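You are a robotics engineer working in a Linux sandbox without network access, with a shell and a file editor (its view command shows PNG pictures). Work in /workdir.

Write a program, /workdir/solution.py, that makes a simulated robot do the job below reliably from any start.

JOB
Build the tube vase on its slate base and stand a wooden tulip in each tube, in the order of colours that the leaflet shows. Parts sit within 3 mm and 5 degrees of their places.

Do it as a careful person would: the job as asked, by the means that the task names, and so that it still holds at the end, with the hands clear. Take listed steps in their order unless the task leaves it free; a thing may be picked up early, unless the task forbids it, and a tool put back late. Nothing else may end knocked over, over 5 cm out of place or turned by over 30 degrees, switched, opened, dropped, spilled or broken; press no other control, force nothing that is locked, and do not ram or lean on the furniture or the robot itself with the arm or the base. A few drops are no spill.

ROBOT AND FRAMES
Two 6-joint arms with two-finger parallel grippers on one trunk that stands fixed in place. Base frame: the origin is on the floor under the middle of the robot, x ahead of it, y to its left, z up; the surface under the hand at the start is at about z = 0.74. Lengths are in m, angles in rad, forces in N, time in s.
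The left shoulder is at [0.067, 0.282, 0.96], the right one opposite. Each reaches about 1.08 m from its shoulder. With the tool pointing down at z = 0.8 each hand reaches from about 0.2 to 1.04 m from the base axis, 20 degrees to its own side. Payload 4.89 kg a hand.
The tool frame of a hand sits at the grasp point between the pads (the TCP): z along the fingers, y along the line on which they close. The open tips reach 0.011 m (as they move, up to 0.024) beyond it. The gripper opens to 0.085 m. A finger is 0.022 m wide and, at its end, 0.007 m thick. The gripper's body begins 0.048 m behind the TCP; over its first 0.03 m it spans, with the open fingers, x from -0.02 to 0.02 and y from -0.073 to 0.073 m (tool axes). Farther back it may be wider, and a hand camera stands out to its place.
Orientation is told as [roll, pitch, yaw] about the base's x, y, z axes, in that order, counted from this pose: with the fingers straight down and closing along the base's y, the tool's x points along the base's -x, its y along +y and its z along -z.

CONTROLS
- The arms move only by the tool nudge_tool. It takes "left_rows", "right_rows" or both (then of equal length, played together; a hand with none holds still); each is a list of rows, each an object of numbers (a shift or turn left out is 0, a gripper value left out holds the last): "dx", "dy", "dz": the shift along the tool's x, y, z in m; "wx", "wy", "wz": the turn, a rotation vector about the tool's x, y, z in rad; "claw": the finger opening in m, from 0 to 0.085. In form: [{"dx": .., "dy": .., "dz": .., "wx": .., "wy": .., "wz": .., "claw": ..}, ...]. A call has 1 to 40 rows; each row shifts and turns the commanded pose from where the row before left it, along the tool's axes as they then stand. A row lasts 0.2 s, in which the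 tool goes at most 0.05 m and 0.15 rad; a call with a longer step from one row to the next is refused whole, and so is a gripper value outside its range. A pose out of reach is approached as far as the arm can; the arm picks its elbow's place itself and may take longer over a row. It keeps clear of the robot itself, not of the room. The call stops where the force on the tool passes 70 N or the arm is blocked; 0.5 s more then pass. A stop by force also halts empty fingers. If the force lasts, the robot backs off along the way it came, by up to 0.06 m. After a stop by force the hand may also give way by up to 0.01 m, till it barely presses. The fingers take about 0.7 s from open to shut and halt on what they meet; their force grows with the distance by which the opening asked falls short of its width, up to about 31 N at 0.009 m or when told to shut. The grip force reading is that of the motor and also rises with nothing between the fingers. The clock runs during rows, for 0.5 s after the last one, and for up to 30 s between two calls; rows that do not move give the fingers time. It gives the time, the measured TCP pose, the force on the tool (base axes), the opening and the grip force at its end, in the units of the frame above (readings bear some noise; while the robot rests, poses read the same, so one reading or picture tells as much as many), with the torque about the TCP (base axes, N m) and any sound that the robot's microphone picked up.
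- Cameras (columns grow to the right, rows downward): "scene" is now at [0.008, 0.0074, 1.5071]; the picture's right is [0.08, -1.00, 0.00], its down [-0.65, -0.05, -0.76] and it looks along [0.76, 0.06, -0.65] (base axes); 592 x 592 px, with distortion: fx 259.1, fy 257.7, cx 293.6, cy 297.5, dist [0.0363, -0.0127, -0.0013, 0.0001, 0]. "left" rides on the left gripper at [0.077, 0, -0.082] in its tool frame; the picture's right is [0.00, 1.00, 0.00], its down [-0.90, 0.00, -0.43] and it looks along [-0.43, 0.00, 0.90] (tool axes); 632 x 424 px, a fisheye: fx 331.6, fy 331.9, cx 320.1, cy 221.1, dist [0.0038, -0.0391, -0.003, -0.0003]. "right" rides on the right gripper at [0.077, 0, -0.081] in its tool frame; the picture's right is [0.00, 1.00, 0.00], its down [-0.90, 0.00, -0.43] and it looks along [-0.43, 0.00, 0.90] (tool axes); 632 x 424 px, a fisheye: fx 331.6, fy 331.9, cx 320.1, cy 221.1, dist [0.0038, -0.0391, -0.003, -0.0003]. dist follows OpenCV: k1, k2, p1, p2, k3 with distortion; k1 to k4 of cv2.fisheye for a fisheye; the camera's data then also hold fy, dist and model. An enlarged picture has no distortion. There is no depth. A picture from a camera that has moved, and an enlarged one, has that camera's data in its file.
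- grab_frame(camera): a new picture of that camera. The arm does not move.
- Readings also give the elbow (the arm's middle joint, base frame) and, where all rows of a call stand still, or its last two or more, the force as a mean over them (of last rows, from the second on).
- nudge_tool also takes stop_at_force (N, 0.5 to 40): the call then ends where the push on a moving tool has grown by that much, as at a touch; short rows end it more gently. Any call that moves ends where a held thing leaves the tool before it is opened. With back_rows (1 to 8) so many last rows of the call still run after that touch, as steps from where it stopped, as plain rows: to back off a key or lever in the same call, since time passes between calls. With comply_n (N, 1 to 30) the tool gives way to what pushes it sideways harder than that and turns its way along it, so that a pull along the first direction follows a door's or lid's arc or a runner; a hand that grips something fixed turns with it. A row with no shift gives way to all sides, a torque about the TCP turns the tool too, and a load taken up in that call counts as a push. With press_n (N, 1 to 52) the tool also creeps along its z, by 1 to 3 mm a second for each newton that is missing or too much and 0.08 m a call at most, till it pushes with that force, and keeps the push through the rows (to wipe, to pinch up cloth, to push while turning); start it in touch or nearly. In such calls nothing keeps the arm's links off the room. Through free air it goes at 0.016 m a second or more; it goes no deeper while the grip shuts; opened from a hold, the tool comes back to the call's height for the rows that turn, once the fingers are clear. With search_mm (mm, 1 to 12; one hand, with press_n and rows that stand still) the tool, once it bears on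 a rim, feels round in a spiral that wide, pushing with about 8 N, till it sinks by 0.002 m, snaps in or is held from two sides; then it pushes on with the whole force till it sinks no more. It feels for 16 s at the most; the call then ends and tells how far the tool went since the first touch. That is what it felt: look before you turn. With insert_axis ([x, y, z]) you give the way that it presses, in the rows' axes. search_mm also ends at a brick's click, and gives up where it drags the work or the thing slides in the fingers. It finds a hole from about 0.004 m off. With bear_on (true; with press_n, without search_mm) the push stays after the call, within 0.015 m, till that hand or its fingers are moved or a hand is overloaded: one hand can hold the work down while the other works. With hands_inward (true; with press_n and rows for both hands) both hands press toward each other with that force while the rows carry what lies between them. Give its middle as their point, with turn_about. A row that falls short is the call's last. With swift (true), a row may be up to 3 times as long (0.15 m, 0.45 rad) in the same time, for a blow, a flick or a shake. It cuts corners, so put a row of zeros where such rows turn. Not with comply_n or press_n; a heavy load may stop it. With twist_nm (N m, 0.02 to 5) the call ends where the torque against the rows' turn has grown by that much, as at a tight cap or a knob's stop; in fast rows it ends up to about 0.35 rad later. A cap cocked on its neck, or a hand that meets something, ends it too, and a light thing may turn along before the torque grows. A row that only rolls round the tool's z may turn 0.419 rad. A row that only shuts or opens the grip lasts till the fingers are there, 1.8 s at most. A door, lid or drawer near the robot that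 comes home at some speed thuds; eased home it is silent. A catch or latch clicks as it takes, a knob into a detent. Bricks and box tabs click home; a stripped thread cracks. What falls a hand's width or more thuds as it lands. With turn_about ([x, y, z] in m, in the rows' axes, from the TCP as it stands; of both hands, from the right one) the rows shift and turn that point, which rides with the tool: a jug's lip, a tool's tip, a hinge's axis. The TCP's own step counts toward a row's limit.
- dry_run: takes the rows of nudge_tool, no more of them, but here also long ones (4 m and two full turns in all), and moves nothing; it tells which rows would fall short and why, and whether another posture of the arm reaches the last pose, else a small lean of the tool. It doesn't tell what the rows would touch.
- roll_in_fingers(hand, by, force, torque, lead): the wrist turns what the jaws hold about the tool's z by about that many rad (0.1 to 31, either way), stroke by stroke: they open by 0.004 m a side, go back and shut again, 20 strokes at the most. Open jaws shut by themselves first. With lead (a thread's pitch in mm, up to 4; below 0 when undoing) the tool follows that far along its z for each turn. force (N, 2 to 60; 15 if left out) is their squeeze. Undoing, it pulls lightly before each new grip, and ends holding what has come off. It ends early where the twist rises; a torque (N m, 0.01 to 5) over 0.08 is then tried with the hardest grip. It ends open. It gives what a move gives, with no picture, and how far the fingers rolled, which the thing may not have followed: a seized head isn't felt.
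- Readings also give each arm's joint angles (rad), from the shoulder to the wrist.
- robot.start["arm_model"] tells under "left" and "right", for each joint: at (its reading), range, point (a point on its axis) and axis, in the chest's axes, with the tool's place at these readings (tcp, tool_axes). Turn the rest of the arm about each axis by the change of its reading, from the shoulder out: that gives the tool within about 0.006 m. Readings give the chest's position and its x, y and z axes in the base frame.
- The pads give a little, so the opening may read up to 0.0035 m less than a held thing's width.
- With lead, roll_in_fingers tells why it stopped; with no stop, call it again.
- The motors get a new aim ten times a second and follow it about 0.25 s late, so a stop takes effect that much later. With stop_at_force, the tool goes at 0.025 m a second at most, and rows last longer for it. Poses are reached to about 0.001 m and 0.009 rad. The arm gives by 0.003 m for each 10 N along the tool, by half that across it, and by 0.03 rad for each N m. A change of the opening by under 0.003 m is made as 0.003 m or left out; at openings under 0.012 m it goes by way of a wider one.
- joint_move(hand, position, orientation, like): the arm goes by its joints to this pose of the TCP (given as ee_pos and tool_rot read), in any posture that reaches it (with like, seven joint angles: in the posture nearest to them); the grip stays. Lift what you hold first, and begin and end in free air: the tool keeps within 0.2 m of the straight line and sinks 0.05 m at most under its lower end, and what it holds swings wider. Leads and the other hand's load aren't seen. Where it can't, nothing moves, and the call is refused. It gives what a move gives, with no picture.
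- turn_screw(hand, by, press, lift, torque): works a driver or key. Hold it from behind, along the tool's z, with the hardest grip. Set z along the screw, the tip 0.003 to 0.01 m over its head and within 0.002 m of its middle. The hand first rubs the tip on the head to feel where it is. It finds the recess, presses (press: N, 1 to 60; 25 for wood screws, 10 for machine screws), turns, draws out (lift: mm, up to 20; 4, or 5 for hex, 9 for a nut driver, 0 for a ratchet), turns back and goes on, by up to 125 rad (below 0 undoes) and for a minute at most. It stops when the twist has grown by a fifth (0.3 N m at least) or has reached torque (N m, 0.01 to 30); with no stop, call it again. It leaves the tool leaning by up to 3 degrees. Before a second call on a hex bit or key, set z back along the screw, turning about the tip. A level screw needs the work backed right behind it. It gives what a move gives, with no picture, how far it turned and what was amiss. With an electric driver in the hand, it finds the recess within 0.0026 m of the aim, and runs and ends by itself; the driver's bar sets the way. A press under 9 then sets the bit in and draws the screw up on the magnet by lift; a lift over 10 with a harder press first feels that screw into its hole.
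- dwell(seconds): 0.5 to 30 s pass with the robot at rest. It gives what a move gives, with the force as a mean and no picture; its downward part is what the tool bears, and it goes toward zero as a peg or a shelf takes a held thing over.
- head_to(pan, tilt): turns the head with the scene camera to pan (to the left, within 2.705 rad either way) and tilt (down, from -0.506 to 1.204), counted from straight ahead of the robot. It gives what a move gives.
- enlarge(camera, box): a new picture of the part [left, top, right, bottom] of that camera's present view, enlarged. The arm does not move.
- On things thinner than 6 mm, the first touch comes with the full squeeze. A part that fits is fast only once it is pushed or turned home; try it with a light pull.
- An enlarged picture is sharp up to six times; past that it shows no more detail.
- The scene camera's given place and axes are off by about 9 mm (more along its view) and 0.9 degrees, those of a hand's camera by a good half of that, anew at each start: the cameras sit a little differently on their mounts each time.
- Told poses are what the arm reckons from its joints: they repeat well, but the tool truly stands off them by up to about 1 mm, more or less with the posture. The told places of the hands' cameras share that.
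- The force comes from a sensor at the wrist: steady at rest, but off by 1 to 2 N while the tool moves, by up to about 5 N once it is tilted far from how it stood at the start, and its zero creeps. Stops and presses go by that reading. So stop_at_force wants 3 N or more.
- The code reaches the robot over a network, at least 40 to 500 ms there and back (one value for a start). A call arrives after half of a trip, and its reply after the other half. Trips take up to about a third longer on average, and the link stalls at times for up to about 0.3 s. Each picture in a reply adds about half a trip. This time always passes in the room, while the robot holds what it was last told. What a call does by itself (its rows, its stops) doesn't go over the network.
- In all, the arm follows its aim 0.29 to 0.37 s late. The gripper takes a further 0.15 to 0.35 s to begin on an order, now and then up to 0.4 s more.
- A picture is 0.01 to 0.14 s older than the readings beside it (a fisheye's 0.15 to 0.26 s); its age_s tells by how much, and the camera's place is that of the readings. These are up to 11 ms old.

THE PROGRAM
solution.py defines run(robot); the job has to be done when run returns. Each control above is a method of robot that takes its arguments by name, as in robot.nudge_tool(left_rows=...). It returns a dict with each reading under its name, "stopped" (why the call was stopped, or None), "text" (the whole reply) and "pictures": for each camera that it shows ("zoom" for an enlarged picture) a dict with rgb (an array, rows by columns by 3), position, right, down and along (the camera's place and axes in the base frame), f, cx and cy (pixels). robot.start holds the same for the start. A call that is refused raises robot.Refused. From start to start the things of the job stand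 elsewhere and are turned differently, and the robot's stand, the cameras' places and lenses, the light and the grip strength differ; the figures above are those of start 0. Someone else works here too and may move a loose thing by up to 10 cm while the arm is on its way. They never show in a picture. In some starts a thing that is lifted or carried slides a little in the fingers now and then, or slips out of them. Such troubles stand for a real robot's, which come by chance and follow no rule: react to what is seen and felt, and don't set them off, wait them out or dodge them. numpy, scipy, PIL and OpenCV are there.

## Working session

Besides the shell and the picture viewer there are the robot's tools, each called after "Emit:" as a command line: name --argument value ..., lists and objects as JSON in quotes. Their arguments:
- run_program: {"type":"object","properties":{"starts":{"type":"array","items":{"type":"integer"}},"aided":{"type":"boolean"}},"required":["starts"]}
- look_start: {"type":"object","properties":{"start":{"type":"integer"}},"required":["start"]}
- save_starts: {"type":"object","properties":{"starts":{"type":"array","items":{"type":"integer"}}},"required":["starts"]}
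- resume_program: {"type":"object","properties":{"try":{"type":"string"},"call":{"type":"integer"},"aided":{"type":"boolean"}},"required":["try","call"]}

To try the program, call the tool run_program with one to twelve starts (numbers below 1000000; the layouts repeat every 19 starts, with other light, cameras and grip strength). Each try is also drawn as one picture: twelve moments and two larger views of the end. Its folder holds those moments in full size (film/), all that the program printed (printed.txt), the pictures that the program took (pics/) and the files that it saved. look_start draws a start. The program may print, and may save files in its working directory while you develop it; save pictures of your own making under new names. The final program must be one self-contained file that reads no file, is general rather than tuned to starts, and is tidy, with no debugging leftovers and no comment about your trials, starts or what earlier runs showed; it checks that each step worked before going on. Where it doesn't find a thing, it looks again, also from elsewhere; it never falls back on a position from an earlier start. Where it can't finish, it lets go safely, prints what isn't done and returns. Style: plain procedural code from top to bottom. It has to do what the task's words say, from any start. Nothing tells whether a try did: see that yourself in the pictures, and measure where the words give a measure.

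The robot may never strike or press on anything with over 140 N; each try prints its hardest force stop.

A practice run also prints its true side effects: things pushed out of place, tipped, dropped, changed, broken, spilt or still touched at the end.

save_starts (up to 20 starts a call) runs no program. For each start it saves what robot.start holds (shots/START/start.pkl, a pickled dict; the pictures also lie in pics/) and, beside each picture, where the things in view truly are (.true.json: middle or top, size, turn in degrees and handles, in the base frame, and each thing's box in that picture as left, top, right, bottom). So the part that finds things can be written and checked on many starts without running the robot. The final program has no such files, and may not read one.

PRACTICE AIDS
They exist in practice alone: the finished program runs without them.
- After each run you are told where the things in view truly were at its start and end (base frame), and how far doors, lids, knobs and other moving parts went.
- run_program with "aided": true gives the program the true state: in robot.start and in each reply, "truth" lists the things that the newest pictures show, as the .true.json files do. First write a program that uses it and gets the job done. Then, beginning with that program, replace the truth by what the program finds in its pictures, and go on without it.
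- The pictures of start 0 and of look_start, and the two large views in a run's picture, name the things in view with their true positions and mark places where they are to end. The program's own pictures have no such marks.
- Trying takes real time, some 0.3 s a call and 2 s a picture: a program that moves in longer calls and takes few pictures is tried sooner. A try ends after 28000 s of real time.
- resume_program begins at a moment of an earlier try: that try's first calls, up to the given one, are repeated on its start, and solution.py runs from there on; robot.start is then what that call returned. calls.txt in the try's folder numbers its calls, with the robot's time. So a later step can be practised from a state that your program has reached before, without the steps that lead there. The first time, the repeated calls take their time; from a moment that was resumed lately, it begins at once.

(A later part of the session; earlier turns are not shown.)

```bash
cd /workdir/dev && python strip.py ../solution.py && cd .. && wc -l solution.py && sed -n 1,480p solution.py
```

```text
unused top: ['run']
state keys ['aim', 'backdrop', 'colours', 'correction', 'far bound', 'held', 'keep over', 'last seen', 'left bound', 'lens', 'mount', 'near bound', 'places', 'readings', 'robot', 'shoulder', 'table', 'taken from', 'things', 'tried', 'wanted']
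1999 lines; longest 148
1998 solution.py
"""Builds the tube vase on its slate base and stands a tulip in each tube.

Poses are 4 x 4 matrices in the robot's base frame, lengths are in metres. Every part is
found by matching the edges of its shape to enlarged pictures; every move is checked against
the arm's reach and against the parts found so far.
"""
import itertools

import cv2
import numpy as np
from scipy.optimize import least_squares, linear_sum_assignment
from scipy.spatial.transform import Rotation

HANDS = ("left", "right")
CAMERAS = ("scene", *HANDS)
OTHER = {"left": "right", "right": "left"}
SIDE = {"left": 1.0, "right": -1.0}
DOWN = np.diag([-1.0, 1.0, -1.0, 1.0])      # the tool's axes with the fingers straight down

state = {}      # the robot, its last readings, and all that is known of cameras and things


class Trouble(Exception):
    """A step did not work; the text says what was seen or felt."""


class Impasse(Exception):
    """The job cannot go on; the text says why."""


# ---------------------------------------------------------------------------------------------
# Frames
# ---------------------------------------------------------------------------------------------

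def shift(x=0.0, y=0.0, z=0.0):
    pose = np.eye(4)
    pose[:3, 3] = x, y, z
    return pose


def turn(x=0.0, y=0.0, z=0.0):
    """The turn by the rotation vector (x, y, z)."""
    pose = np.eye(4)
    pose[:3, :3] = cv2.Rodrigues(np.array([x, y, z], float))[0]
    return pose


def step_of(twist):
    return shift(*twist[:3]) @ turn(*twist[3:])


def twist_of(pose):
    return np.r_[pose[:3, 3], Rotation.from_matrix(pose[:3, :3]).as_rotvec()]


def inverse(pose):
    return np.linalg.inv(pose)


def apply(pose, points):
    return np.asarray(points) @ pose[:3, :3].T + pose[:3, 3]


def unit(vectors):
    return vectors / (np.linalg.norm(vectors, axis=-1, keepdims=True) + 1e-12)


def yaw_of(pose):
    return np.arctan2(pose[1, 0], pose[0, 0])


def apart(first, second):
    return np.linalg.norm(first[:3, 3] - second[:3, 3])


def leaning(heading, lean, spin=0.0):
    """Tool axes that point `lean` off straight down toward `heading`, spun about the fingers."""
    return turn(z=heading) @ turn(y=-lean) @ turn(z=spin - heading) @ DOWN


# ---------------------------------------------------------------------------------------------
# The parts of the kit
#
# "edges" holds points on a part's edges with their directions. "boxes" holds its bulk, each as
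# middle, half sizes and the radius by which it is rounded in plan. A round part has a "profile"
# of (radius, z) pairs, because its outline depends on where it is seen from.
# ---------------------------------------------------------------------------------------------

HOLES = 0.048 * np.arange(2, -3, -1)        # along slate and rails, from left to right
SLOT = 0.134                                # from the middle to each slot
SLATE_HEIGHT, RAIL_HEIGHT, BLOCK_HEIGHT = 0.024, 0.012, 0.032
TENON, LOWER_STEP, UPPER_STEP, UPRIGHT_TOP = 0.013, 0.036, 0.096, 0.114
TUBE_RADIUS, BORE, TUBE_LENGTH, TUBE_FLOOR, SOCKET_DEPTH = 0.012, 0.01, 0.138, 0.003, 0.006
STEM_RADIUS, LEAF_FOOT, HEAD_RADIUS, HEAD_MIDDLE = 0.0035, 0.146, 0.0152, 0.224
HEAD = ((0.006, 0.2015), (0.0095, 0.204), (0.0122, 0.209), (0.0142, 0.216), (HEAD_RADIUS, HEAD_MIDDLE), (0.0145, 0.233), (0.013, 0.241))
LEAFLET_LEAN, STRIP, DOT_PITCH = 0.5, (0.151, 0.064), 0.014


def line(start, end, spacing=0.003, trim=0.002):
    start, end = np.array(start, float), np.array(end, float)
    length = np.linalg.norm(end - start)
    along = np.linspace(trim, length - trim, max(2, int(length / spacing)))
    direction = np.tile((end - start) / length, (len(along), 1))
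    return np.hstack([start + along[:, None] * direction, direction])


def ring(x, y, z, radius, count=24):
    cos, sin = np.cos(np.arange(count) * 2 * np.pi / count), np.sin(np.arange(count) * 2 * np.pi / count)
    return np.c_[x + radius * cos, y + radius * sin, np.full(count, z), -sin, cos, np.zeros(count)]


def oblong(x, y, z, width, length, spacing=0.003, trim=0.002):
    corners = [(x + a * width / 2, y + b * length / 2, z) for a, b in ((-1, -1), (1, -1), (1, 1), (-1, 1))]
    return np.vstack([line(corners[i - 1], corners[i], spacing, trim) for i in range(4)])


def plate_shape(width, length, height, marks):
    """A flat part, long along y, with its origin in the middle of its underside."""
    rims = [oblong(0, 0, z, width, length, 0.004, 0.004) for z in (0.0, height)]
    return {"edges": np.vstack(rims + marks), "height": height,
            "boxes": np.array([[0, 0, height / 2, width / 2, length / 2, height / 2, 0]])}


def pierced_shape(width, length, height, slot_width):
    holes = [ring(0, y, height, 0.013) for y in HOLES]
    slots = [oblong(0, y, height, slot_width + 0.0015, 0.0135) for y in (-SLOT, SLOT)]
    return plate_shape(width, length, height, holes + slots)


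def upright_shape():
    """The stepped board, wide along x, with its origin in the middle of its lowest shoulder."""
    edges, boxes = [], []
    for half, low, high, cut in ((0.019, -TENON, 0.0, 0.003), (0.029, 0.0, LOWER_STEP, 0.0),
                                 (0.019, LOWER_STEP, UPPER_STEP, 0.002), (0.010, UPPER_STEP, UPRIGHT_TOP, 0.003)):
        boxes.append([0, 0, (low + high) / 2, half, 0.006, (high - low) / 2, 0])
        bottom, top = (low + cut, high) if low < 0 else (low, high - cut)
        for x, y in itertools.product((-half, half), (-0.006, 0.006)):
            edges.append(line((x, y, bottom), (x, y, top), 0.002, 0.001))
    for inner, outer, z in ((0.0, 0.017, -TENON), (0.02, 0.029, 0.0), (0.02, 0.029, LOWER_STEP),
                            (0.011, 0.018, UPPER_STEP), (0.0, 0.0085, UPRIGHT_TOP)):
        half = 0.006 if 0 <= z <= LOWER_STEP else 0.005
        for side in (-1, 1):
            edges.append(line((side * outer, -half, z), (side * outer, half, z), 0.0015, 0.001))
            edges += [line((side * inner, y, z), (side * outer, y, z), 0.0015, 0.001) for y in (-half, half)]
    return {"edges": np.vstack(edges), "boxes": np.array(boxes)}


def on_leaflet(right, up):
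    """A place on the printed sheet, in the frame of the leaflet's foot."""
    return np.array([up * np.sin(LEAFLET_LEAN), -right, up * np.cos(LEAFLET_LEAN)])


def leaflet_shape():
    """The sheet's rim, the grid of its eight panels, and the strip that shows the vase from above."""
    ends = [((-0.21, up), (0.21, up)) for up in (0.0, 0.297)] + [((right, 0.0), (right, 0.297)) for right in (-0.21, 0.21)]
    ends += [((-0.2, up), (0.2, up)) for up in (0.139, 0.268)] + [((right, 0.008), (right, 0.268)) for right in (-0.1, 0.0, 0.1)]
    edges = [line(on_leaflet(*a), on_leaflet(*b), 0.008) for a, b in ends]
    strip = [on_leaflet(STRIP[0] + a * 0.0455, STRIP[1] + b * 0.013) for a, b in ((-1, -1), (1, -1), (1, 1), (-1, 1))]
    edges += [line(strip[i - 1], strip[i], 0.002) for i in range(4)]
    boxes = [[*on_leaflet(0, up) + (0.03, 0, 0), 0.042, 0.21, 0.019, 0] for up in np.arange(0.02, 0.29, 0.037)]
    return {"edges": np.vstack(edges), "boxes": np.array(boxes), "clear": True}


BLOCK_HOLES = [(0.041, y) for y in HOLES]
BLOCK_SLOTS = [(-0.032, 0.06), (-0.032, -0.02)]

SHAPES = {
    "slate": pierced_shape(0.09, 0.312, SLATE_HEIGHT, 0.04),
    "wide rail": pierced_shape(0.056, 0.308, RAIL_HEIGHT, 0.038),
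    "narrow rail": pierced_shape(0.042, 0.308, RAIL_HEIGHT, 0.02),
    "block": plate_shape(0.136, 0.24, BLOCK_HEIGHT, [ring(x, y, BLOCK_HEIGHT, 0.013) for x, y in BLOCK_HOLES]),
    "upright": upright_shape(),
    "leaflet": leaflet_shape(),
    "tube": {"edges": np.vstack([ring(0, 0, z, radius, 36) for radius, z in
                                 ((0.0113, 0.001), (BORE, TUBE_FLOOR), (BORE, TUBE_LENGTH), (TUBE_RADIUS, TUBE_LENGTH))]),
             "profile": [((TUBE_RADIUS, 0.003), (TUBE_RADIUS, TUBE_LENGTH), 0.005), ((BORE, 0.005), (BORE, TUBE_LENGTH), 0.012)],
             "boxes": np.array([[0, 0, TUBE_LENGTH / 2, 0, 0, TUBE_LENGTH / 2, TUBE_RADIUS]]), "clear": True},
    "tulip": {"edges": ring(0, 0, 0.0005, STEM_RADIUS - 0.0003, 16),
              "profile": [((STEM_RADIUS, 0.002), (STEM_RADIUS, 0.2), 0.004), *((low, high, 0.0012) for low, high in zip(HEAD, HEAD[1:]))],
              "boxes": np.array([[0, 0, 0.1, 0, 0, 0.1, STEM_RADIUS], [0, 0, 0.225, 0, 0, 0.024, 0.016]])},
    "rest": {"boxes": np.array([[0, 0, 0.004, 0.112, 0.127, 0.004, 0], [-0.076, 0, 0.016, 0.005, 0.127, 0.016, 0],
                                [0.098, 0, 0.011, 0.005, 0.127, 0.011, 0]])},
}


# ---------------------------------------------------------------------------------------------
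# Pictures
# ---------------------------------------------------------------------------------------------

def told_pose(picture):
    pose = shift(*picture["position"])
    u, _, v = np.linalg.svd(np.array([picture["right"], picture["down"], picture["along"]]).T)
    pose[:3, :3] = u @ v
    return pose


def camera_pose(picture):
    """Where the camera truly was: its told pose, corrected for how it sits on its mount."""
    return picture["told"] @ state["correction"][picture["camera"]]


def to_pixels(picture, points):
    local = apply(inverse(camera_pose(picture)), points)
    return local[..., :2] / np.maximum(local[..., 2:], 1e-3) * picture["f"] + (picture["cx"], picture["cy"])


def in_view(picture, pixels, border=3):
    return ((pixels > border) & (pixels < np.array(picture["rgb"].shape[1::-1]) - 1 - border)).all(axis=-1)


def sample(image, pixels):
    """The image's values at any array of pixel places; zero outside it."""
    flat = pixels.reshape(-1, 2).astype(np.float32)
    grid = np.pad(flat, ((0, -len(flat) % 1024), (0, 0))).reshape(-1, 1024, 2)
    values = cv2.remap(image, grid, None, cv2.INTER_LINEAR).reshape(-1, *image.shape[2:])
    return values[:len(flat)].reshape(pixels.shape[:-1] + image.shape[2:])


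def photograph(camera, points):
    """An enlarged picture that takes in these points."""
    lens = state["lens"][camera]
    pose = told_pose(lens) if camera == "scene" else tool_pose(camera) @ state["mount"][camera]
    local = apply(inverse(pose @ state["correction"][camera]), points)
    radius = np.hypot(local[:, 0], local[:, 1]) + 1e-9
    off_axis = np.arctan2(radius, local[:, 2])
    spread = np.tan(np.minimum(off_axis, 1.2)) if camera == "scene" else off_axis
    pixels = local[:, :2] * (spread / radius)[:, None] * lens["f"] + (lens["cx"], lens["cy"])
    size = np.array(lens["rgb"].shape[1::-1])
    low = np.clip(pixels.min(axis=0), 0, size - 40)
    high = np.clip(pixels.max(axis=0), low + 40, size)
    picture = state["robot"].enlarge(camera=camera, box=[int(v) for v in (*low, *high)])["pictures"]["zoom"]
    picture.update(camera=camera, told=told_pose(picture), cover=covering_boxes(camera))
    picture["image"] = cv2.GaussianBlur(picture["rgb"].astype(np.float32), (0, 0), 0.7)
    return picture


def around(middle, radius):
    """Six points at this distance round a place."""
    return np.asarray(middle) + radius * np.vstack([np.eye(3), -np.eye(3)])


def corners_of(kind, pose, margin=0.0):
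    boxes = SHAPES[kind]["boxes"]
    halves = boxes[:, 3:6] + boxes[:, 6:] * (1, 1, 0) + margin
    signs = np.array(list(itertools.product((-1, 1), repeat=3)))
    return apply(pose, (boxes[:, None, :3] + halves[:, None] * signs).reshape(-1, 3))


def placed_boxes(kind, pose):
    """A thing's bulk as a list of (pose, half sizes, rounding)."""
    return [(pose @ shift(*box[:3]), box[3:6], box[6]) for box in SHAPES[kind]["boxes"]]


def covering_boxes(camera, hands=HANDS):
    """The grippers and arms as they now stand, for what they hide from this camera."""
    boxes = []
    for hand in hands:
        tool, gap = tool_pose(hand), finger_gap(hand)
        tips = finger_reach(gap)
        for side in (-1, 1):
            boxes.append((tool @ shift(0, side * (gap / 2 + 0.004), tips - 0.019), np.array([0.012, 0.0055, 0.021]), 0))
            boxes.append((tool @ shift(0, side * (gap / 2 + 0.016), tips - 0.05), np.array([0.015, 0.018, 0.016]), 0))
        boxes.append((tool @ shift(z=-0.075), np.array([0.02, 0.045 + gap / 3, 0.026]), 0))
        if hand != camera:
            boxes.append((tool @ shift(z=-0.16), np.array([0.0, 0.0, 0.075]), 0.05))
            boxes.append((tool @ shift(0.07, 0, -0.097), np.array([0.035, 0.018, 0.022]), 0))
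            boxes += [(shift(*ball[:3]), np.full(3, 0.048), 0) for ball in arm_balls(hand, tool[None])[0][0]]
    return boxes


def hidden(eye, points, boxes):
    """Which of the points lie behind one of the boxes, seen from the eye."""
    result = np.zeros(len(points), bool)
    for pose, half, rounding in boxes:
        back = inverse(pose)
        half = half + np.array([0.7, 0.7, 0.0]) * rounding - 0.0004
        start = apply(back, eye)
        rays = apply(back, points) - start + 1e-9
        first, second = (-half - start) / rays, (half - start) / rays
        enter, leave = np.minimum(first, second).max(axis=1), np.maximum(first, second).min(axis=1)
        result |= (enter < leave) & (enter < 1) & (leave > 0)
    return result


def edges_facing(kind, eye):
    """The edge points of a shape that can be seen from an eye in its own frame."""
    shape = SHAPES[kind]
    edges = shape["edges"]
    for (*ends, spacing), side in itertools.product(shape.get("profile", ()), (-1, 1)):
        (radius, z), (widening, rise) = ends[0], np.subtract(ends[1], ends[0])
        grazing = (radius + (eye[2] - z) * widening / rise) / np.hypot(eye[0], eye[1])
        if abs(grazing) < 1:
            bearing = np.arctan2(eye[1], eye[0]) + side * np.arccos(grazing)
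            flank = [(radius * np.cos(bearing), radius * np.sin(bearing), z) for radius, z in ends]
            edges = np.vstack([edges, line(*flank, spacing, 0.0006)])
    if "profile" in shape or shape.get("clear"):
        return edges
    return edges[~hidden(eye, edges[:, :3], placed_boxes(kind, np.eye(4)))]


def visible_edges(picture, kind, pose, cover=()):
    """Points and directions, in the base frame, of a thing's edges that this picture should show."""
    eye = camera_pose(picture)[:3, 3]
    edges = edges_facing(kind, apply(inverse(pose), eye))
    points, directions = apply(pose, edges[:, :3]), edges[:, 3:] @ pose[:3, :3].T
    keep = in_view(picture, to_pixels(picture, points)) & ~hidden(eye, points, picture["cover"] + list(cover))
    return points[keep], directions[keep]


# ---------------------------------------------------------------------------------------------
# Matching a shape to pictures
# ---------------------------------------------------------------------------------------------

def edge_field(image, blur, weight=1.0):
    """The direction of the edges as (cos, sin) of twice their angle; faint edges count almost as strong ones."""
    lifted = np.sqrt(image + 6.0)
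    dx = cv2.Sobel(lifted, cv2.CV_32F, 1, 0) / 8
    dy = cv2.Sobel(lifted, cv2.CV_32F, 0, 1) / 8
    xx, yy, xy = (dx * dx).sum(axis=2), (dy * dy).sum(axis=2), (dx * dy).sum(axis=2)
    strength = xx + yy
    field = np.dstack([yy - xx, -2 * xy]) * (weight / (strength + max(0.004, 6 * np.median(strength))))[..., None]
    return cv2.GaussianBlur(field, (0, 0), blur) - cv2.GaussianBlur(field, (0, 0), 2.5 * blur + 2)


def agreement(picture, points, directions, moves, tolerance):
    """For each move of these edge points, and for each point, how well it then lies on an edge of the picture."""
    distance = np.median(apply(inverse(camera_pose(picture)), points)[:, 2])
    blur = round(max(0.8, tolerance * picture["f"] / distance) * 2) / 2
    if ("field", blur) not in picture:
        picture["field", blur] = edge_field(picture["image"], blur, picture.get("weight", 1.0))
    to_camera = (inverse(camera_pose(picture)) @ moves).astype(np.float32)
    axes = to_camera[:, :3, :3].transpose(0, 2, 1)
    local, along = points.astype(np.float32) @ axes + to_camera[:, None, :3, 3], directions.astype(np.float32) @ axes
    flat = local[..., :2] / np.maximum(local[..., 2:], 1e-3)
    x, y = np.moveaxis(along[..., :2] - flat * along[..., 2:], -1, 0)
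    field = sample(picture["field", blur], flat * picture["f"] + (picture["cx"], picture["cy"]))
    return (field[..., 0] * (x * x - y * y) + field[..., 1] * 2 * x * y) / (x * x + y * y + 1e-9)


def greenness(image):
    red, green, blue = np.moveaxis(image + 8, -1, 0)
    return np.clip(np.log(green / np.maximum(red, blue)) / 0.25, 0, 1)


def stem_tints(picture, guess, poses, cover, spacing):
    """For each of many poses of a tulip near a guess, how green the picture is along what it shows of the stem."""
    heights = np.arange(0.003, HEAD[0][1], spacing)[:, None]
    stem = guess[:3, 3] + heights * guess[:3, 2]
    shown = in_view(picture, to_pixels(picture, stem)) & ~hidden(camera_pose(picture)[:3, 3], stem, picture["cover"] + list(cover))
    if "green" not in picture:
        picture["green"] = greenness(picture["image"])
    if not shown.any():
        return np.zeros((len(poses), 0))
    return sample(picture["green"], to_pixels(picture, poses[:, None, :3, 3] + heights[shown] * poses[:, None, :3, 2]))


def likeness(picture, kind, guess, poses, tolerance, cover=()):
    """For each of many poses near a guess, how well the shape's edges lie on the picture's, and a tulip's stem on green."""
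    points, directions = visible_edges(picture, kind, guess, cover)
    if len(points) < 20:
        return np.zeros(len(poses))
    some, scores = slice(None, None, 1 + len(points) // 220), []
    for batch in np.array_split(poses, 1 + len(poses) // 2000):
        scores.append(agreement(picture, points[some], directions[some], batch @ inverse(guess), tolerance).mean(axis=1))
        if kind == "tulip":
            tints = stem_tints(picture, guess, batch, cover, 0.008)
            scores[-1] += 0.2 * (tints - 0.5).sum(axis=1) / max(8, tints.shape[1])
    return np.concatenate(scores)


def poses_round(kind, pose, pivot, ranges, tolerance):
    """A grid of poses round `pose`; `ranges` gives its reach along and about the pivot's axes."""
    lever = np.linalg.norm(corners_of(kind, inverse(pivot) @ pose), axis=1).max()
    steps = 1.6 * tolerance * np.array([1, 1, 1, 1 / lever, 1 / lever, 1 / lever])
    axes = [np.arange(-int(r / s), int(r / s) + 1) * s for r, s in zip(ranges, steps)]
    twists = np.stack(np.meshgrid(*axes, indexing="ij"), axis=-1).reshape(-1, 6)
    moves = np.tile(np.eye(4), (len(twists), 1, 1))
    moves[:, :3, 3], moves[:, :3, :3] = twists[:, :3], Rotation.from_rotvec(twists[:, 3:]).as_matrix()
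    return pivot @ moves @ inverse(pivot) @ pose


def search(pictures, kind, pose, pivot, ranges, tolerance, cover=()):
    """The pose of such a grid that suits the pictures best."""
    poses = poses_round(kind, pose, pivot, ranges, tolerance)
    return poses[np.argmax(sum(likeness(picture, kind, pose, poses, tolerance, cover) for picture in pictures))]


def edge_offsets(picture, kind, pose, reach, cover):
    """For each visible edge point: the point, the way across the edge, and how far the pictured edge lies that way."""
    points, directions = visible_edges(picture, kind, pose, cover)
    if len(points) < 10:
        return np.zeros((0, 3)), np.zeros((0, 3)), np.zeros(0), np.zeros(0)
    camera = camera_pose(picture)
    local, along = apply(inverse(camera), points), directions @ camera[:3, :3]
    flat = local[:, :2] / local[:, 2:]
    tangent = unit(along[:, :2] - flat * along[:, 2:])
    normal = tangent[:, ::-1] * (-1, 1)
    pixel_size = local[:, 2] / picture["f"]
    span = max(1.5, reach / np.median(pixel_size))
    across = np.arange(-np.ceil(span) - 1.5, np.ceil(span) + 1.6, 0.5)
    places = (flat * picture["f"] + (picture["cx"], picture["cy"]))[:, None] + across[:, None] * normal[:, None]
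    profile = np.sqrt(sum(sample(picture["image"], places + o * tangent[:, None]) for o in (-2, -1, 0, 1, 2)) / 5 + 6)
    slope = np.linalg.norm(profile[:, 2:] - profile[:, :-2], axis=2)
    before, here, after, across = slope[:, :-2], slope[:, 1:-1], slope[:, 2:], across[2:-2]
    merit = here * (here >= before) * (here > after) * np.exp(-0.5 * (across / span) ** 2)
    best = np.arange(len(points)), merit.argmax(axis=1)
    found = across[best[1]] + 0.25 * (before - after)[best] / np.minimum((before - 2 * here + after)[best], -1e-6)
    trust = (merit[best] > 0) * here[best] ** 2 / (here[best] ** 2 + 0.1 ** 2)
    ways = unit(np.c_[normal, -(normal * flat).sum(axis=1)])
    offsets = np.where(trust > 0, found, 0) * pixel_size * np.hypot(ways[:, 0], ways[:, 1])
    return points, ways @ camera[:3, :3].T, offsets, trust


def refine(pictures, kind, pose, pivot, slack, cover=(), reaches=(0.003, 0.002, 0.0013, 0.001, 0.001)):
    """Fits the pose to the edges; `slack` is how far it may stray along and about the pivot's axes.

    Gives the pose, the share of the edges that it explains, and the fit's information matrix.
    """
    back, total = inverse(pivot), np.zeros(6)
    stiffness = np.diag(1 / np.maximum(slack, 1e-6) ** 2)
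    share, information = 0.0, np.zeros((6, 6))
    for reach in reaches:
        parts = [edge_offsets(picture, kind, pose, reach, cover) for picture in pictures]
        points, ways, offsets, trust = (np.concatenate(part) for part in zip(*parts))
        if len(points) < 20:
            return pose, 0.0, information
        ways = ways @ pivot[:3, :3]
        jacobian = np.hstack([ways, np.cross(apply(back, points), ways)])
        change = np.zeros(6)
        for scale in (reach / 2, reach / 3, reach / 3):
            weights = trust / (1 + ((offsets - jacobian @ change) / scale) ** 2) / 0.001 ** 2
            information = jacobian.T @ (jacobian * weights[:, None])
            change = np.linalg.solve(information + stiffness, jacobian.T @ (weights * offsets) - stiffness @ total)
        total += change
        pose = pivot @ step_of(change) @ back @ pose
        share = np.mean(trust * (np.abs(offsets - jacobian @ change) < 0.0006))
    return pose, share, information


def top_view(picture, middle, height, radius, cell):
    """The level plane at this height, as seen from above, with x along the rows and y along the columns."""
    offsets = np.arange(-int(radius / cell), int(radius / cell) + 1) * cell
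    x, y = np.meshgrid(middle[0] + offsets, middle[1] + offsets, indexing="ij")
    points = np.dstack([x, y, np.full_like(x, height)])
    pixels = to_pixels(picture, points)
    fineness = cell * picture["f"] / np.linalg.norm(camera_pose(picture)[:3, 3] - (*middle[:2], height))
    image = cv2.GaussianBlur(picture["image"], (0, 0), max(0.3, 0.35 * fineness))
    return sample(image, pixels), in_view(picture, pixels), points


def scan(picture, kind, middle, radius, yaws, skip=()):
    """The likeliest pose of a flat part within `radius` of a place, at one of these yaws, but not on the `skip` boxes."""
    shape, cell = SHAPES[kind], 0.002
    edges = shape["edges"][np.abs(shape["edges"][:, 2] - shape["height"]) < 1e-6]
    image, inside, points = top_view(picture, middle, state["table"] + shape["height"], radius + 0.17, cell)
    field = edge_field(np.where(inside[..., None], image, picture["image"].mean(axis=(0, 1))), 0.9)
    eye = camera_pose(picture)[:3, 3]
    free = ~hidden(eye, 2 * points.reshape(-1, 3) - eye, skip).reshape(inside.shape)
    field *= cv2.erode((inside & free).astype(np.float32), np.ones((5, 5)))[..., None]
    size = (cv2.getOptimalDFTSize(len(field)),) * 2
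    spectra = [np.fft.rfft2(field[..., k], size) for k in range(2)]
    near = np.linalg.norm(points[..., :2] - middle[:2], axis=2) < radius
    best = (-1.0, None)
    for yaw in yaws:
        spin = turn(z=yaw)
        cells = tuple(np.round(apply(spin, edges[:, :3])[:, :2] / cell).astype(int).T)
        along = edges[:, 3:] @ spin[:3, :3].T
        total = 0
        for spectrum, values in zip(spectra, (along[:, 1] ** 2 - along[:, 0] ** 2, 2 * along[:, 0] * along[:, 1])):
            pattern = np.zeros(size, np.float32)
            np.add.at(pattern, cells, values / len(edges))
            total = total + spectrum * np.conj(np.fft.rfft2(pattern))
        scores = np.fft.irfft2(total, size)[:len(field), :len(field)] * near
        at = np.unravel_index(scores.argmax(), scores.shape)
        if scores[at] > best[0]:
            best = (scores[at], shift(*points[at][:2], state["table"]) @ spin)
    return best[1]


# ---------------------------------------------------------------------------------------------
```

```bash
cd /workdir && sed -n 480,960p solution.py
```

```text
# ---------------------------------------------------------------------------------------------
# The arms: reach and clearance
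# ---------------------------------------------------------------------------------------------

UPPER_ARM, FOREARM, WRIST_LINK, TOOL_LENGTH = 0.425, 0.392, 0.1, 0.242
UPPER_ARM_OFFSET, WRIST_OFFSET = 0.15, 0.1333       # inward from the plane of the forearm
MAX_SPAN = 0.807        # from the shoulder to the forearm's end, with the elbow still a little bent


def tool_pose(hand):
    pose = shift(*state["readings"][hand + "_ee_pos"])
    pose[:3, :3] = Rotation.from_euler("xyz", state["readings"][hand + "_tool_rot"]).as_matrix()
    return pose @ DOWN


def finger_gap(hand):
    return state["readings"][hand + "_finger_gap"]


def finger_reach(gap):
    """How far the tips stand out beyond the tool's point; they swing forward as they close."""
    return np.sqrt(0.0575 ** 2 - (gap / 2 - 0.0057) ** 2) - 0.033


def pinch_of(hand):
    """The middle of where the pads bear on a part, in the tool's frame."""
    return shift(z=finger_reach(finger_gap(hand)) - 0.01)


def gripper_balls(gap):
    """The gripper and its camera as balls (x, y, z, radius) in the tool's frame, with some room added."""
    half, tips = gap / 2, finger_reach(gap)
    balls = [(0, 0, z, 0.048) for z in (-0.105, -0.14, -0.175, -0.21)] + [(0.083, 0, -0.093, 0.033), (0.055, 0, -0.11, 0.024)]
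    for x, y in itertools.product((-1, 1), repeat=2):
        balls += [(x * 0.007, y * (half + 0.004), tips - z, 0.0048) for z in (0.004, 0.012, 0.02, 0.028, 0.035)]
        balls += [(x * 0.005, y * (half + 0.011), tips - 0.04, 0.014), (x * 0.005, y * (half + 0.021), tips - 0.054, 0.015),
                  (x * 0.008, y * (half / 2 + 0.008), -0.06, 0.016), (x * 0.005, y * (0.05 + half / 4), -0.066, 0.019),
                  (x * 0.005, y * (0.046 + half / 4), -0.088, 0.021)]
    return np.array(balls)


def part_balls(kind):
    """A part's bulk as balls in its own frame."""
    balls = []
    for *middle, a, b, c, rounding in SHAPES[kind]["boxes"]:
        half = np.array([a + rounding, b + rounding, c])
        radius = half.min()
        axes = [np.linspace(radius - h, h - radius, 1 + int(np.ceil((h - radius) / 0.011 - 1e-6))) for h in half]
        balls += [(*(np.array(middle) + at), radius + 0.001) for at in itertools.product(*axes)]
    return np.array(balls)


def arm_balls(hand, poses):
    """For each tool pose, the arm as balls, and the strain of that posture: 0 is easy, 1 is at a limit."""
    shoulder, fingers = state["shoulder"][hand], poses[:, :3, 2]
    wrist = poses[:, :3, 3] - TOOL_LENGTH * fingers
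    x, y, _ = (wrist - shoulder).T
    pan = np.arctan2(y, x) + SIDE[hand] * np.arcsin(np.minimum(1, WRIST_OFFSET / np.hypot(x, y)))
    across = np.c_[-np.sin(pan), np.cos(pan), np.zeros(len(pan))]
    link = unit(np.cross(fingers, across))
    bend = wrist - WRIST_LINK * link
    end = bend + SIDE[hand] * WRIST_OFFSET * across
    span = np.linalg.norm(end - shoulder, axis=1, keepdims=True)
    toward = (end - shoulder) / span
    part = np.minimum((span ** 2 + UPPER_ARM ** 2 - FOREARM ** 2) / (2 * span), UPPER_ARM)
    elbow = shoulder + part * toward + np.sqrt(UPPER_ARM ** 2 - part ** 2) * np.cross(toward, across)
    roll = np.arccos(np.clip(-(poses[:, :3, 0] * link).sum(axis=1), -1, 1))
    strain = np.max([(span[:, 0] - 0.76) / (MAX_SPAN - 0.76), (0.36 - span[:, 0]) / 0.08, (roll - 2.0) / 0.7,
                     (np.abs((fingers * across).sum(axis=1)) - 0.7) / 0.2, (-link[:, 2] - 0.6) / 0.25, np.zeros(len(pan))], axis=0)
    centres = [wrist, wrist - 0.015 * fingers, (wrist + bend) / 2, bend - 0.015 * link, (bend + end) / 2, end + SIDE[hand] * 0.008 * across]
    centres += [end + k * (elbow - end) for k in (0.15, 0.3, 0.45, 0.6, 0.8, 1.0)]
    centres += [elbow + k * (shoulder - elbow) - SIDE[hand] * UPPER_ARM_OFFSET * across for k in (0.0, 0.2, 0.4)]
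    return np.concatenate([np.stack(centres, axis=1), np.full((len(pan), len(centres), 1), 0.062)], axis=2), strain


def obstacles(ignore=(), arm=None, later=()):
    """The room, the things on the table and perhaps an arm (as it is, and with its tool at `later` poses), as boxes."""
    table = state["table"] + state["keep over"]
    boxes = [(shift(1.1, -0.5, table - 0.2), np.array([0.65, 1.5, 0.2]), 0),
             (shift(0.5, state["left bound"] + 0.2, 1.0), np.array([1.5, 0.2, 1.0]), 0), *state["backdrop"]]
    for name, thing in state["things"].items():
        if name not in ignore and thing["pose"] is not None:
            sway = 0.005 if thing["kind"] == "tulip" and name in state["places"] else 0.0
            boxes += [(pose, half, rounding + sway * rounding / 0.016) for pose, half, rounding in placed_boxes(thing["kind"], thing["pose"])]
    for tool in [tool_pose(arm), *later] if arm else ():
        boxes += [(tool @ shift(0.015, 0, -0.1), np.array([0.115, 0.1, 0.15]), 0)]
        boxes += [(shift(*ball[:3]), np.array([0, 0, 0.08]), 0.085) for ball in arm_balls(arm, tool[None])[0][0]]
    return [np.array(column) for column in zip(*boxes)]


def gaps_to(centres, radii, boxes):
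    """The gaps between balls and boxes, with the boxes along the first axis."""
    poses, halves, roundings = boxes
    outside = np.maximum(np.abs((centres.reshape(-1, 3) - poses[:, None, :3, 3]) @ poses[:, :3, :3]) - halves[:, None], 0)
    level = np.maximum(np.hypot(outside[..., 0], outside[..., 1]) - roundings[:, None], 0)
    return np.hypot(level, outside[..., 2]).reshape(len(poses), *centres.shape[:-1]) - radii


def crowding(hand, poses, balls, boxes, room=0.015):
    """A cost for passing through these tool poses: infinite if one is out of reach or touches something."""
    poses = np.asarray(poses)
    arm, strain = arm_balls(hand, poses)
    if strain.max() > 1:
        return np.inf
    carried = balls[:, :3] @ poses[:, :3, :3].transpose(0, 2, 1) + poses[:, None, :3, 3]
    cost = strain.max() ** 2
    for centres, radii, space in ((carried, balls[:, 3], room), (arm[..., :3], arm[0, :, 3], 0.03)):
        middles = centres.mean(axis=1)
        spread = (np.linalg.norm(centres - middles[:, None], axis=2) + radii).max()
        near = gaps_to(middles, spread, boxes).min(axis=1) < space
        gaps = gaps_to(centres, radii, [column[near] for column in boxes]).min(axis=2)
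        if (gaps < 0).any():
            return np.inf
        tight = np.maximum(0, 1 - gaps / space) ** 2
        cost += (tight.max(axis=1) + tight.mean(axis=1)).sum() / 2
    return cost


# ---------------------------------------------------------------------------------------------
# The arms: moves
# ---------------------------------------------------------------------------------------------

def lean_and_spin(pose):
    fingers = pose[:3, 2]
    lean = unit(np.array([fingers[1], -fingers[0], 0.0])) * np.arccos(np.clip(-fingers[2], -1, 1))
    return lean, yaw_of(turn(*-lean) @ pose @ DOWN)


def between(start, goal, shares):
    """Poses along the straight way; the spin never goes round by the back, where the wrist has its stop."""
    shares = np.asarray(shares, float)[:, None]
    (lean_0, spin_0), (lean_1, spin_1) = lean_and_spin(start), lean_and_spin(goal)
    leans = Rotation.from_rotvec(lean_0 + shares * (lean_1 - lean_0))
    spins = Rotation.from_rotvec((spin_0 + shares * (spin_1 - spin_0)) * np.array([0, 0, 1]))
    poses = np.tile(np.eye(4), (len(shares), 1, 1))
    poses[:, :3, :3] = (leans * spins).as_matrix() @ DOWN[:3, :3]
    poses[:, :3, 3] = start[:3, 3] + shares * (goal[:3, 3] - start[:3, 3])
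    return poses


def angle_between(start, goal):
    (lean_0, spin_0), (lean_1, spin_1) = lean_and_spin(start), lean_and_spin(goal)
    lean, spin = np.linalg.norm(lean_1 - lean_0), abs(spin_1 - spin_0)
    return np.sqrt(lean ** 2 + spin ** 2 + 1.5 * lean * spin)


def way_through(stops, spacing=0.015):
    """Closely spaced poses on the way through these stops."""
    counts = [2 + int(max(apart(a, b), 0.15 * angle_between(a, b)) / spacing) for a, b in zip(stops, stops[1:])]
    return np.concatenate([between(a, b, np.linspace(0, 1, n)) for a, b, n in zip(stops, stops[1:], counts)])


def play(hand, poses, rest=1, gap=None, **options):
    """Sends the tool through these poses, a row for each. Gives True if no stop ended the move."""
    rows = []
    for before, after in zip([state["aim"][hand], *poses], poses):
        rows.append(dict(zip(("dx", "dy", "dz", "wx", "wy", "wz"), map(float, twist_of(inverse(before) @ after)))))
    rows += [{"dx": 0.0} for _ in range(rest)]
    if gap is not None:
        rows[0]["claw"] = float(gap)
    for first in range(0, len(rows), 40):
        state["readings"] = state["robot"].nudge_tool(**{hand + "_rows": rows[first:first + 40]}, **options)
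        if state["readings"]["stopped"]:
            state["aim"][hand] = tool_pose(hand)
            return False
    if len(poses):
        state["aim"][hand] = poses[-1]
    return True


def miss_of(hand, goal):
    miss = twist_of(inverse(goal) @ tool_pose(hand))
    return np.linalg.norm(miss[:3]), np.linalg.norm(miss[3:])


def move(hand, stops, gap=None, pace=1.0):
    """Moves through free air by straight lines, easing in and out of each stop."""
    poses = []
    for start, goal in zip([state["aim"][hand], *stops], stops):
        count = 1 + int(1.6 * max(apart(start, goal) / 0.048, angle_between(start, goal) / 0.14) / pace)
        times = np.arange(1, count + 1) / count
        poses += list(between(start, goal, times - 0.6 * np.sin(2 * np.pi * times) / (2 * np.pi)))
    if not play(hand, poses, gap=gap):
        raise Trouble(f"the {hand} hand was stopped: {state['readings']['stopped']}")
    distance, angle = miss_of(hand, stops[-1])
    if distance > 0.003 or angle > 0.02:
        state["aim"][hand] = tool_pose(hand)
    if distance > 0.015 or angle > 0.08:
        raise Trouble(f"the {hand} hand fell short of where it was sent")


def settle(hand, goal):
    """Moves a short way, and works off what the readings show to be left."""
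    for attempt in range(4):
        move(hand, [goal], pace=0.6)
        distance, angle = miss_of(hand, goal)
        if distance < 0.0004 and angle < 0.003:
            return
        if attempt < 3:
            state["aim"][hand] = tool_pose(hand)


def feel(hand, poses, force):
    """Creeps through these poses, and stops where it is pushed back by this force."""
    play(hand, poses, rest=0, stop_at_force=force)


def set_fingers(hand, gap):
    play(hand, [], rest=3, gap=gap)


def carried_balls(hand, gap=None):
    """The gripper's balls together with those of what it holds, which may have slid down in the fingers."""
    balls = gripper_balls(max(finger_gap(hand), gap or 0.0))
    if state["held"][hand]:
        name, hold = state["held"][hand]
        load = part_balls(state["things"][name]["kind"])
        balls = np.vstack([balls, *(np.c_[apply(hold @ shift(z=slide), load[:, :3]), load[:, 3]] for slide in (0.0, -0.02))])
    return balls


def route(hand, goal, gap=None):
    """The stops of the best free way to the goal: straight, or up, over and down. None if there is none."""
    start, balls, boxes = state["aim"][hand], carried_balls(hand, gap), obstacles(arm=OTHER[hand])
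    ways = [[goal]]
    top = max(start[2, 3], goal[2, 3])
    for rise, pull_start, pull_goal in itertools.product((0.0, 0.04, 0.09, 0.15, 0.21), (0.0, 0.06, 0.14), (0.0, 0.06, 0.14)):
        vias = []
        for pose, pull in ((start, pull_start), (goal, pull_goal)):
            inward = pull * unit(state["shoulder"][hand][:2] - pose[:2, 3])
            vias.append(shift(*inward, top + rise - pose[2, 3]) @ pose)
        ways.append([via for via, end in zip(vias, (start, goal)) if apart(via, end) > 0.001] + [goal])
    best, least = None, np.inf
    lengths = [sum(apart(a, b) + 0.03 for a, b in zip([start, *way], way)) for way in ways]
    for index in np.argsort(lengths):
        if 2 * lengths[index] >= least:
            break
        poses = way_through([start, *ways[index]], 0.02)
        away = np.linalg.norm(poses[:, :3, 3] - start[:3, 3], axis=1) > 0.012
        away[-1] = True
        cost = 2 * lengths[index] + crowding(hand, poses[away], balls, boxes, room=0.03)
        if cost < least:
            best, least = ways[index], cost
    return best


def travel(hand, goal, gap=None):
    stops = route(hand, goal, gap)
    if stops is None:
        raise Trouble(f"the {hand} hand has no free way to {np.round(goal[:3, 3], 3)}")
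    move(hand, stops, gap, 0.8 if state["held"][hand] else 1.0)


def lookout(hand):
    """The pose in which a hand overlooks the table and hides none of it from the scene camera."""
    place, heading, lean = {"left": ((0.38, -0.13, 0.5), -0.3, 0.3), "right": ((0.36, -0.08, 0.36), 0.7, 0.55)}[hand]
    return shift(*np.add((*state["shoulder"][hand][:2], state["table"]), place)) @ leaning(heading, lean, heading)


def park(hand):
    """Takes the hand back to its lookout, after the other hand if that is in the way."""
    if apart(lookout(hand), state["aim"][hand]) > 0.01:
        for mover in (hand,) if route(hand, lookout(hand), 0.085) else (OTHER[hand], hand):
            travel(mover, lookout(mover), None if state["held"][mover] else 0.085)


def looking(hand, target, distance, axes, aside=0.0):
    """The tool's pose, with these axes, in which the hand's camera sees a place from this far, ahead or aside."""
    seen = state["mount"][hand][:3, 3] + distance * unit(np.array([-0.2, aside, 1.0]))
    return shift(*target - axes[:3, :3] @ seen) @ axes


def view(hand, target, distance, heading=0.0, lean=0.0, spin=0.0):
    """Brings the hand's camera to look at a place, leaning further outward where the reach asks for it."""
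    outward = unit(np.asarray(target[:2]) - state["shoulder"][hand][:2])
    for extra, farther in itertools.product((0.0, 0.15, 0.3, 0.45, 0.6, 0.8), (0.0, 0.05)):
        x, y = lean * np.array([np.cos(heading), np.sin(heading)]) + extra * outward
        pose = looking(hand, target, distance + farther, leaning(np.arctan2(y, x), np.hypot(x, y), spin))
        if crowding(hand, [pose], gripper_balls(0.085), obstacles(arm=OTHER[hand])) < 0.9:
            stops = route(hand, pose, 0.085)
            if stops is not None:
                move(hand, stops, 0.085)
                return True
    return False


# ---------------------------------------------------------------------------------------------
# Finding the flat parts and calibrating the cameras on them
# ---------------------------------------------------------------------------------------------

FLAT = ("wide rail", "narrow rail", "slate", "block")


def pose_of(name):
    return state["things"][name]["pose"]


def kind_of(name):
    return state["things"][name]["kind"]


def note(name, kind, pose):
    state["things"][name] = {"kind": kind, "pose": pose}


def lose(name, kind, pose):
    """Notes that a thing has to be sought, and where it was last."""
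    note(name, kind, None)
    state["last seen"][name] = pose


def boxes_of(names):
    return [box for name in names if pose_of(name) is not None
            for box in placed_boxes(kind_of(name), pose_of(name))]


def all_but(*names):
    """The boxes of all other things that one cannot see through."""
    return boxes_of(name for name, thing in state["things"].items()
                    if name not in names and not SHAPES[thing["kind"]].get("clear") and thing["kind"] != "rest")


def begin(robot):
    start = robot.start
    state.clear()
    state.update({"robot": robot, "readings": start, "table": 0.74, "things": {}, "keep over": 0.16, "far bound": 0.0,
                  "held": {hand: None for hand in HANDS}, "backdrop": [], "places": {}, "last seen": {},
                  "taken from": {}, "tried": [], "colours": {}, "lens": dict(start["pictures"]),
                  "correction": {camera: np.eye(4) for camera in CAMERAS}})
    state["aim"] = {hand: tool_pose(hand) for hand in HANDS}
    state["mount"] = {hand: inverse(tool_pose(hand)) @ told_pose(start["pictures"][hand]) for hand in HANDS}
    state["shoulder"] = {hand: np.add(start["chest position"], start["arm_model"][hand]["point"][0]) for hand in HANDS}
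    arm = arm_balls("left", tool_pose("left")[None])[0][0]
    state["left bound"] = max(state["shoulder"]["left"][1] + 0.13, (arm[:, 1] + arm[:, 3]).max() + 0.01)


def turn_head(pan, tilt):
    state["robot"].head_to(pan=pan, tilt=tilt)
    state["lens"]["scene"] = state["robot"].grab_frame(camera="scene")["pictures"]["scene"]


def fit_alone(picture, kind, guess, cover):
    """Fits a flat part to one picture whose camera is not calibrated yet, and so may be nearer or farther."""
    toward = unit(camera_pose(picture)[:3, 3] - guess[:3, 3])
    trials = [shift(*step * toward) @ guess for step in np.arange(-0.032, 0.033, 0.008)]
    trials = [search([picture], kind, trial, trial, (0.008, 0.008, 0, 0, 0, 0.035), 0.0015, cover) for trial in trials]
    pose = trials[np.argmax(likeness(picture, kind, guess, np.array(trials), 0.0015, cover))]
    return refine([picture], kind, pose, pose, np.array([0.02, 0.02, 0.02, 0.015, 0.02, 0.1]), cover)


def find_flat_parts():
    """A first, rough look for the slate, the rails and the block, by the scene camera and else by a hand's."""
    looks = [("scene", 0.0, 0.45), ("scene", -0.2, 0.35), ("scene", 0.15, 0.35), ("right", -0.15, 0.35), ("left", 0.1, 0.35)]
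    for camera, aside, width in looks:
        place = np.array([0.75, aside - 0.05, state["table"]])
        if camera != "scene":
            view(camera, place, 0.45, lean=0.3)
        picture = photograph(camera, patch(place, width * 0.7, width, 0.0))
        if camera != "scene":
            park(camera)
        while missing := [kind for kind in FLAT if kind not in state["things"]]:
            poses = [scan(picture, kind, place, 0.42, np.radians(np.arange(-90, 270 if kind == "block" else 90, 2)), all_but()) for kind in missing]
            shares = [fit_alone(picture, kind, pose, all_but())[1] for kind, pose in zip(missing, poses)]
            best = np.argmax(shares)
            if shares[best] < 0.42:
                break
            note(missing[best], missing[best], poses[best])
        else:
            return
    raise Impasse("not found: " + ", ".join(missing))


def sightings_in(picture, rough):
    """The flat parts as this one picture shows them: name, pose before the camera, and weights for its error."""
    found = []
    for name in FLAT:
        pose = pose_of(name)
        if in_view(picture, to_pixels(picture, corners_of(name, pose))).mean() < 0.7:
            continue
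        if rough:
            guess = scan(picture, name, pose[:3, 3], 0.07, yaw_of(pose) + np.radians(np.arange(-6, 7, 2)))
            pose, share, information = fit_alone(picture, name, guess, ())
        else:
            pose, share, information = refine([picture], name, pose, pose, np.array([3, 3, 3, 2, 4, 10]) / 1000, all_but(name))
        if share > 0.45:
            error = inverse(information + np.eye(6)) + np.diag([0.0004] * 3 + [0.0015] * 3) ** 2
            found.append((picture, name, inverse(camera_pose(picture)) @ pose, np.linalg.cholesky(inverse(error)).T))
    return found


def calibrate(sightings):
    """Solves for how each camera sits on its mount, for the table's height and for the flat parts' poses."""
    cameras = list(state["correction"])

    def unpack(values):
        corrections = {camera: step_of(values[6 * i:6 * i + 6]) for i, camera in enumerate(cameras)}
        poses = {name: shift(x, y, values[18]) @ turn(z=yaw) for name, (x, y, yaw) in zip(FLAT, values[19:].reshape(-1, 3))}
        return corrections, poses

    def misfits(values):
        corrections, poses = unpack(values)
        errors = [weights @ twist_of(inverse(picture["told"] @ corrections[picture["camera"]] @ seen) @ poses[name])
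                  for picture, name, seen, weights in sightings]
        usual = np.r_[[0.015] * 3, [0.025] * 3, ([0.008] * 3 + [0.015] * 3) * 2]
        return np.r_[np.ravel(errors), values[:18] / usual, (values[18] - 0.74) / 0.002]

    values = np.concatenate([twist_of(state["correction"][camera]) for camera in cameras] + [[state["table"]]]
                            + [[*pose_of(name)[:2, 3], yaw_of(pose_of(name))] for name in FLAT])
    for loss in ("soft_l1", "cauchy"):
        values = least_squares(misfits, values, loss=loss, f_scale=2.0, x_scale=0.001).x
    state["correction"], poses = unpack(values)
    state["table"] = values[18]
    for name in FLAT:
        note(name, name, poses[name])
    return np.abs(misfits(values)[:6 * len(sightings)]).reshape(-1, 6).max(axis=1) < 6


def calibration_views(hand):
    """Pictures of the rails and the slate with the wrist turned and leant in different ways."""
    pictures, inward = [], -SIDE[hand] * np.pi / 2
    for distance, heading, lean, spin in ((0.34, 0.0, 0.1, 0.0), (0.3, 0.0, 0.0, inward), (0.36, inward, 0.5, inward),
                                          (0.36, inward, 0.45, -inward), (0.3, 0.0, 0.0, -inward), (0.38, 0.0, 0.6, 0.0)):
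        middle = np.mean([pose_of(name)[:3, 3] for name in ("slate", "narrow rail")], axis=0)
        if view(hand, middle, distance, heading, lean, spin):
            near = [name for name in FLAT[:3] if np.linalg.norm(pose_of(name)[:3, 3] - middle) < 0.2]
            pictures.append(photograph(hand, np.vstack([corners_of(name, pose_of(name), 0.015) for name in near])))
    return pictures


# ---------------------------------------------------------------------------------------------
# Finding the tubes, the uprights, the tulips and the order of the colours
# ---------------------------------------------------------------------------------------------

STANDING = np.array([0.01, 0.01, 0.0004, 0.002, 0.002, 0.1])
LYING = np.array([0.002, 0.01, 0.001, 0.0, 0.003, 0.1])


def patch(middle, depth, width, height):
    """The corners of a box that stands on `middle` and reaches this far ahead, aside and up."""
    return np.array([np.add(middle, (x, y, z)) for x in (-depth, depth) for y in (-width, width) for z in (0, height)])


def glassiness(picture, poses, known):
    """For tubes in these poses: how much greener they are than their ground, and how much of them is in view."""
    tint = np.log((picture["image"][..., 1] + 12) / (picture["image"][..., 0] + 12))
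    free = np.ones_like(tint)
    for pose in known:
        outline = to_pixels(picture, apply(pose, SHAPES["tube"]["edges"][:, :3] * (1.15, 1.15, 1)))
        cv2.fillConvexPoly(free, cv2.convexHull(np.clip(outline, -9999, 9999).astype(np.int32)), 0)
    axis = poses[:, None, :3, 3] + np.linspace(0.008, TUBE_LENGTH - 0.008, 10)[:, None] * poses[:, None, :3, 2]
    aside = np.cross(unit(axis - camera_pose(picture)[:3, 3]), poses[:, None, :3, 2])
    values = [sample(tint, to_pixels(picture, axis + offset * unit(aside))) for offset in (-0.018, -0.006, 0.006, 0.018)]
    contrast = np.minimum(values[1] - values[0], values[2] - values[3]) + 0.5 * (values[1] + values[2] - values[0] - values[3])
    pixels = to_pixels(picture, axis)
    seen = in_view(picture, pixels, 20) * sample(free, pixels) * np.minimum(1, (aside ** 2).sum(axis=2) / 0.35)
    return (np.clip(contrast / 0.2, -0.5, 1) * (np.abs(contrast) < 1) * seen).mean(axis=1), seen.mean(axis=1)


def close_ups(kind, pose, cameras, margin=0.015):
    return [photograph(camera, corners_of(kind, pose, margin)) for camera in cameras]


def find_tubes(pictures, middle, radius, count, known=()):
    """Up to `count` poses of tubes that stand on the table round a place, other than the known ones."""
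    offsets = np.arange(-radius, radius, 0.004)
    feet = np.array([shift(middle[0] + x, middle[1] + y, state["table"]) for x in offsets for y in offsets])
    found, cover, cameras = [], all_but(), sorted({picture["camera"] for picture in pictures})
    for _ in range(count + 4):
        scores, shares = np.sum([glassiness(picture, feet, [*known, *found]) for picture in pictures], axis=0)
        scores /= shares + 0.3
        guess, score = feet[scores.argmax()], scores.max()
        if score < 0.3 or len(found) == count:
            break
        closer = close_ups("tube", guess, cameras, 0.025)
        pose = search(closer, "tube", guess, guess, (0.016, 0.016, 0, 0, 0, 0), 0.001, cover)
        pose, share, _ = refine(closer, "tube", pose, pose, STANDING * (1, 1, 1, 1, 1, 0), cover)
        if share > 0.5 and all(apart(pose, other) > 0.024 for other in [*known, *found]):
            found.append(shift(*pose[:2, 3], state["table"]))
        feet = feet[(scores > min(0.1, np.median(scores))) & (np.linalg.norm(feet[:, :3, 3] - guess[:3, 3], axis=1) > 0.02)]
    return found
```

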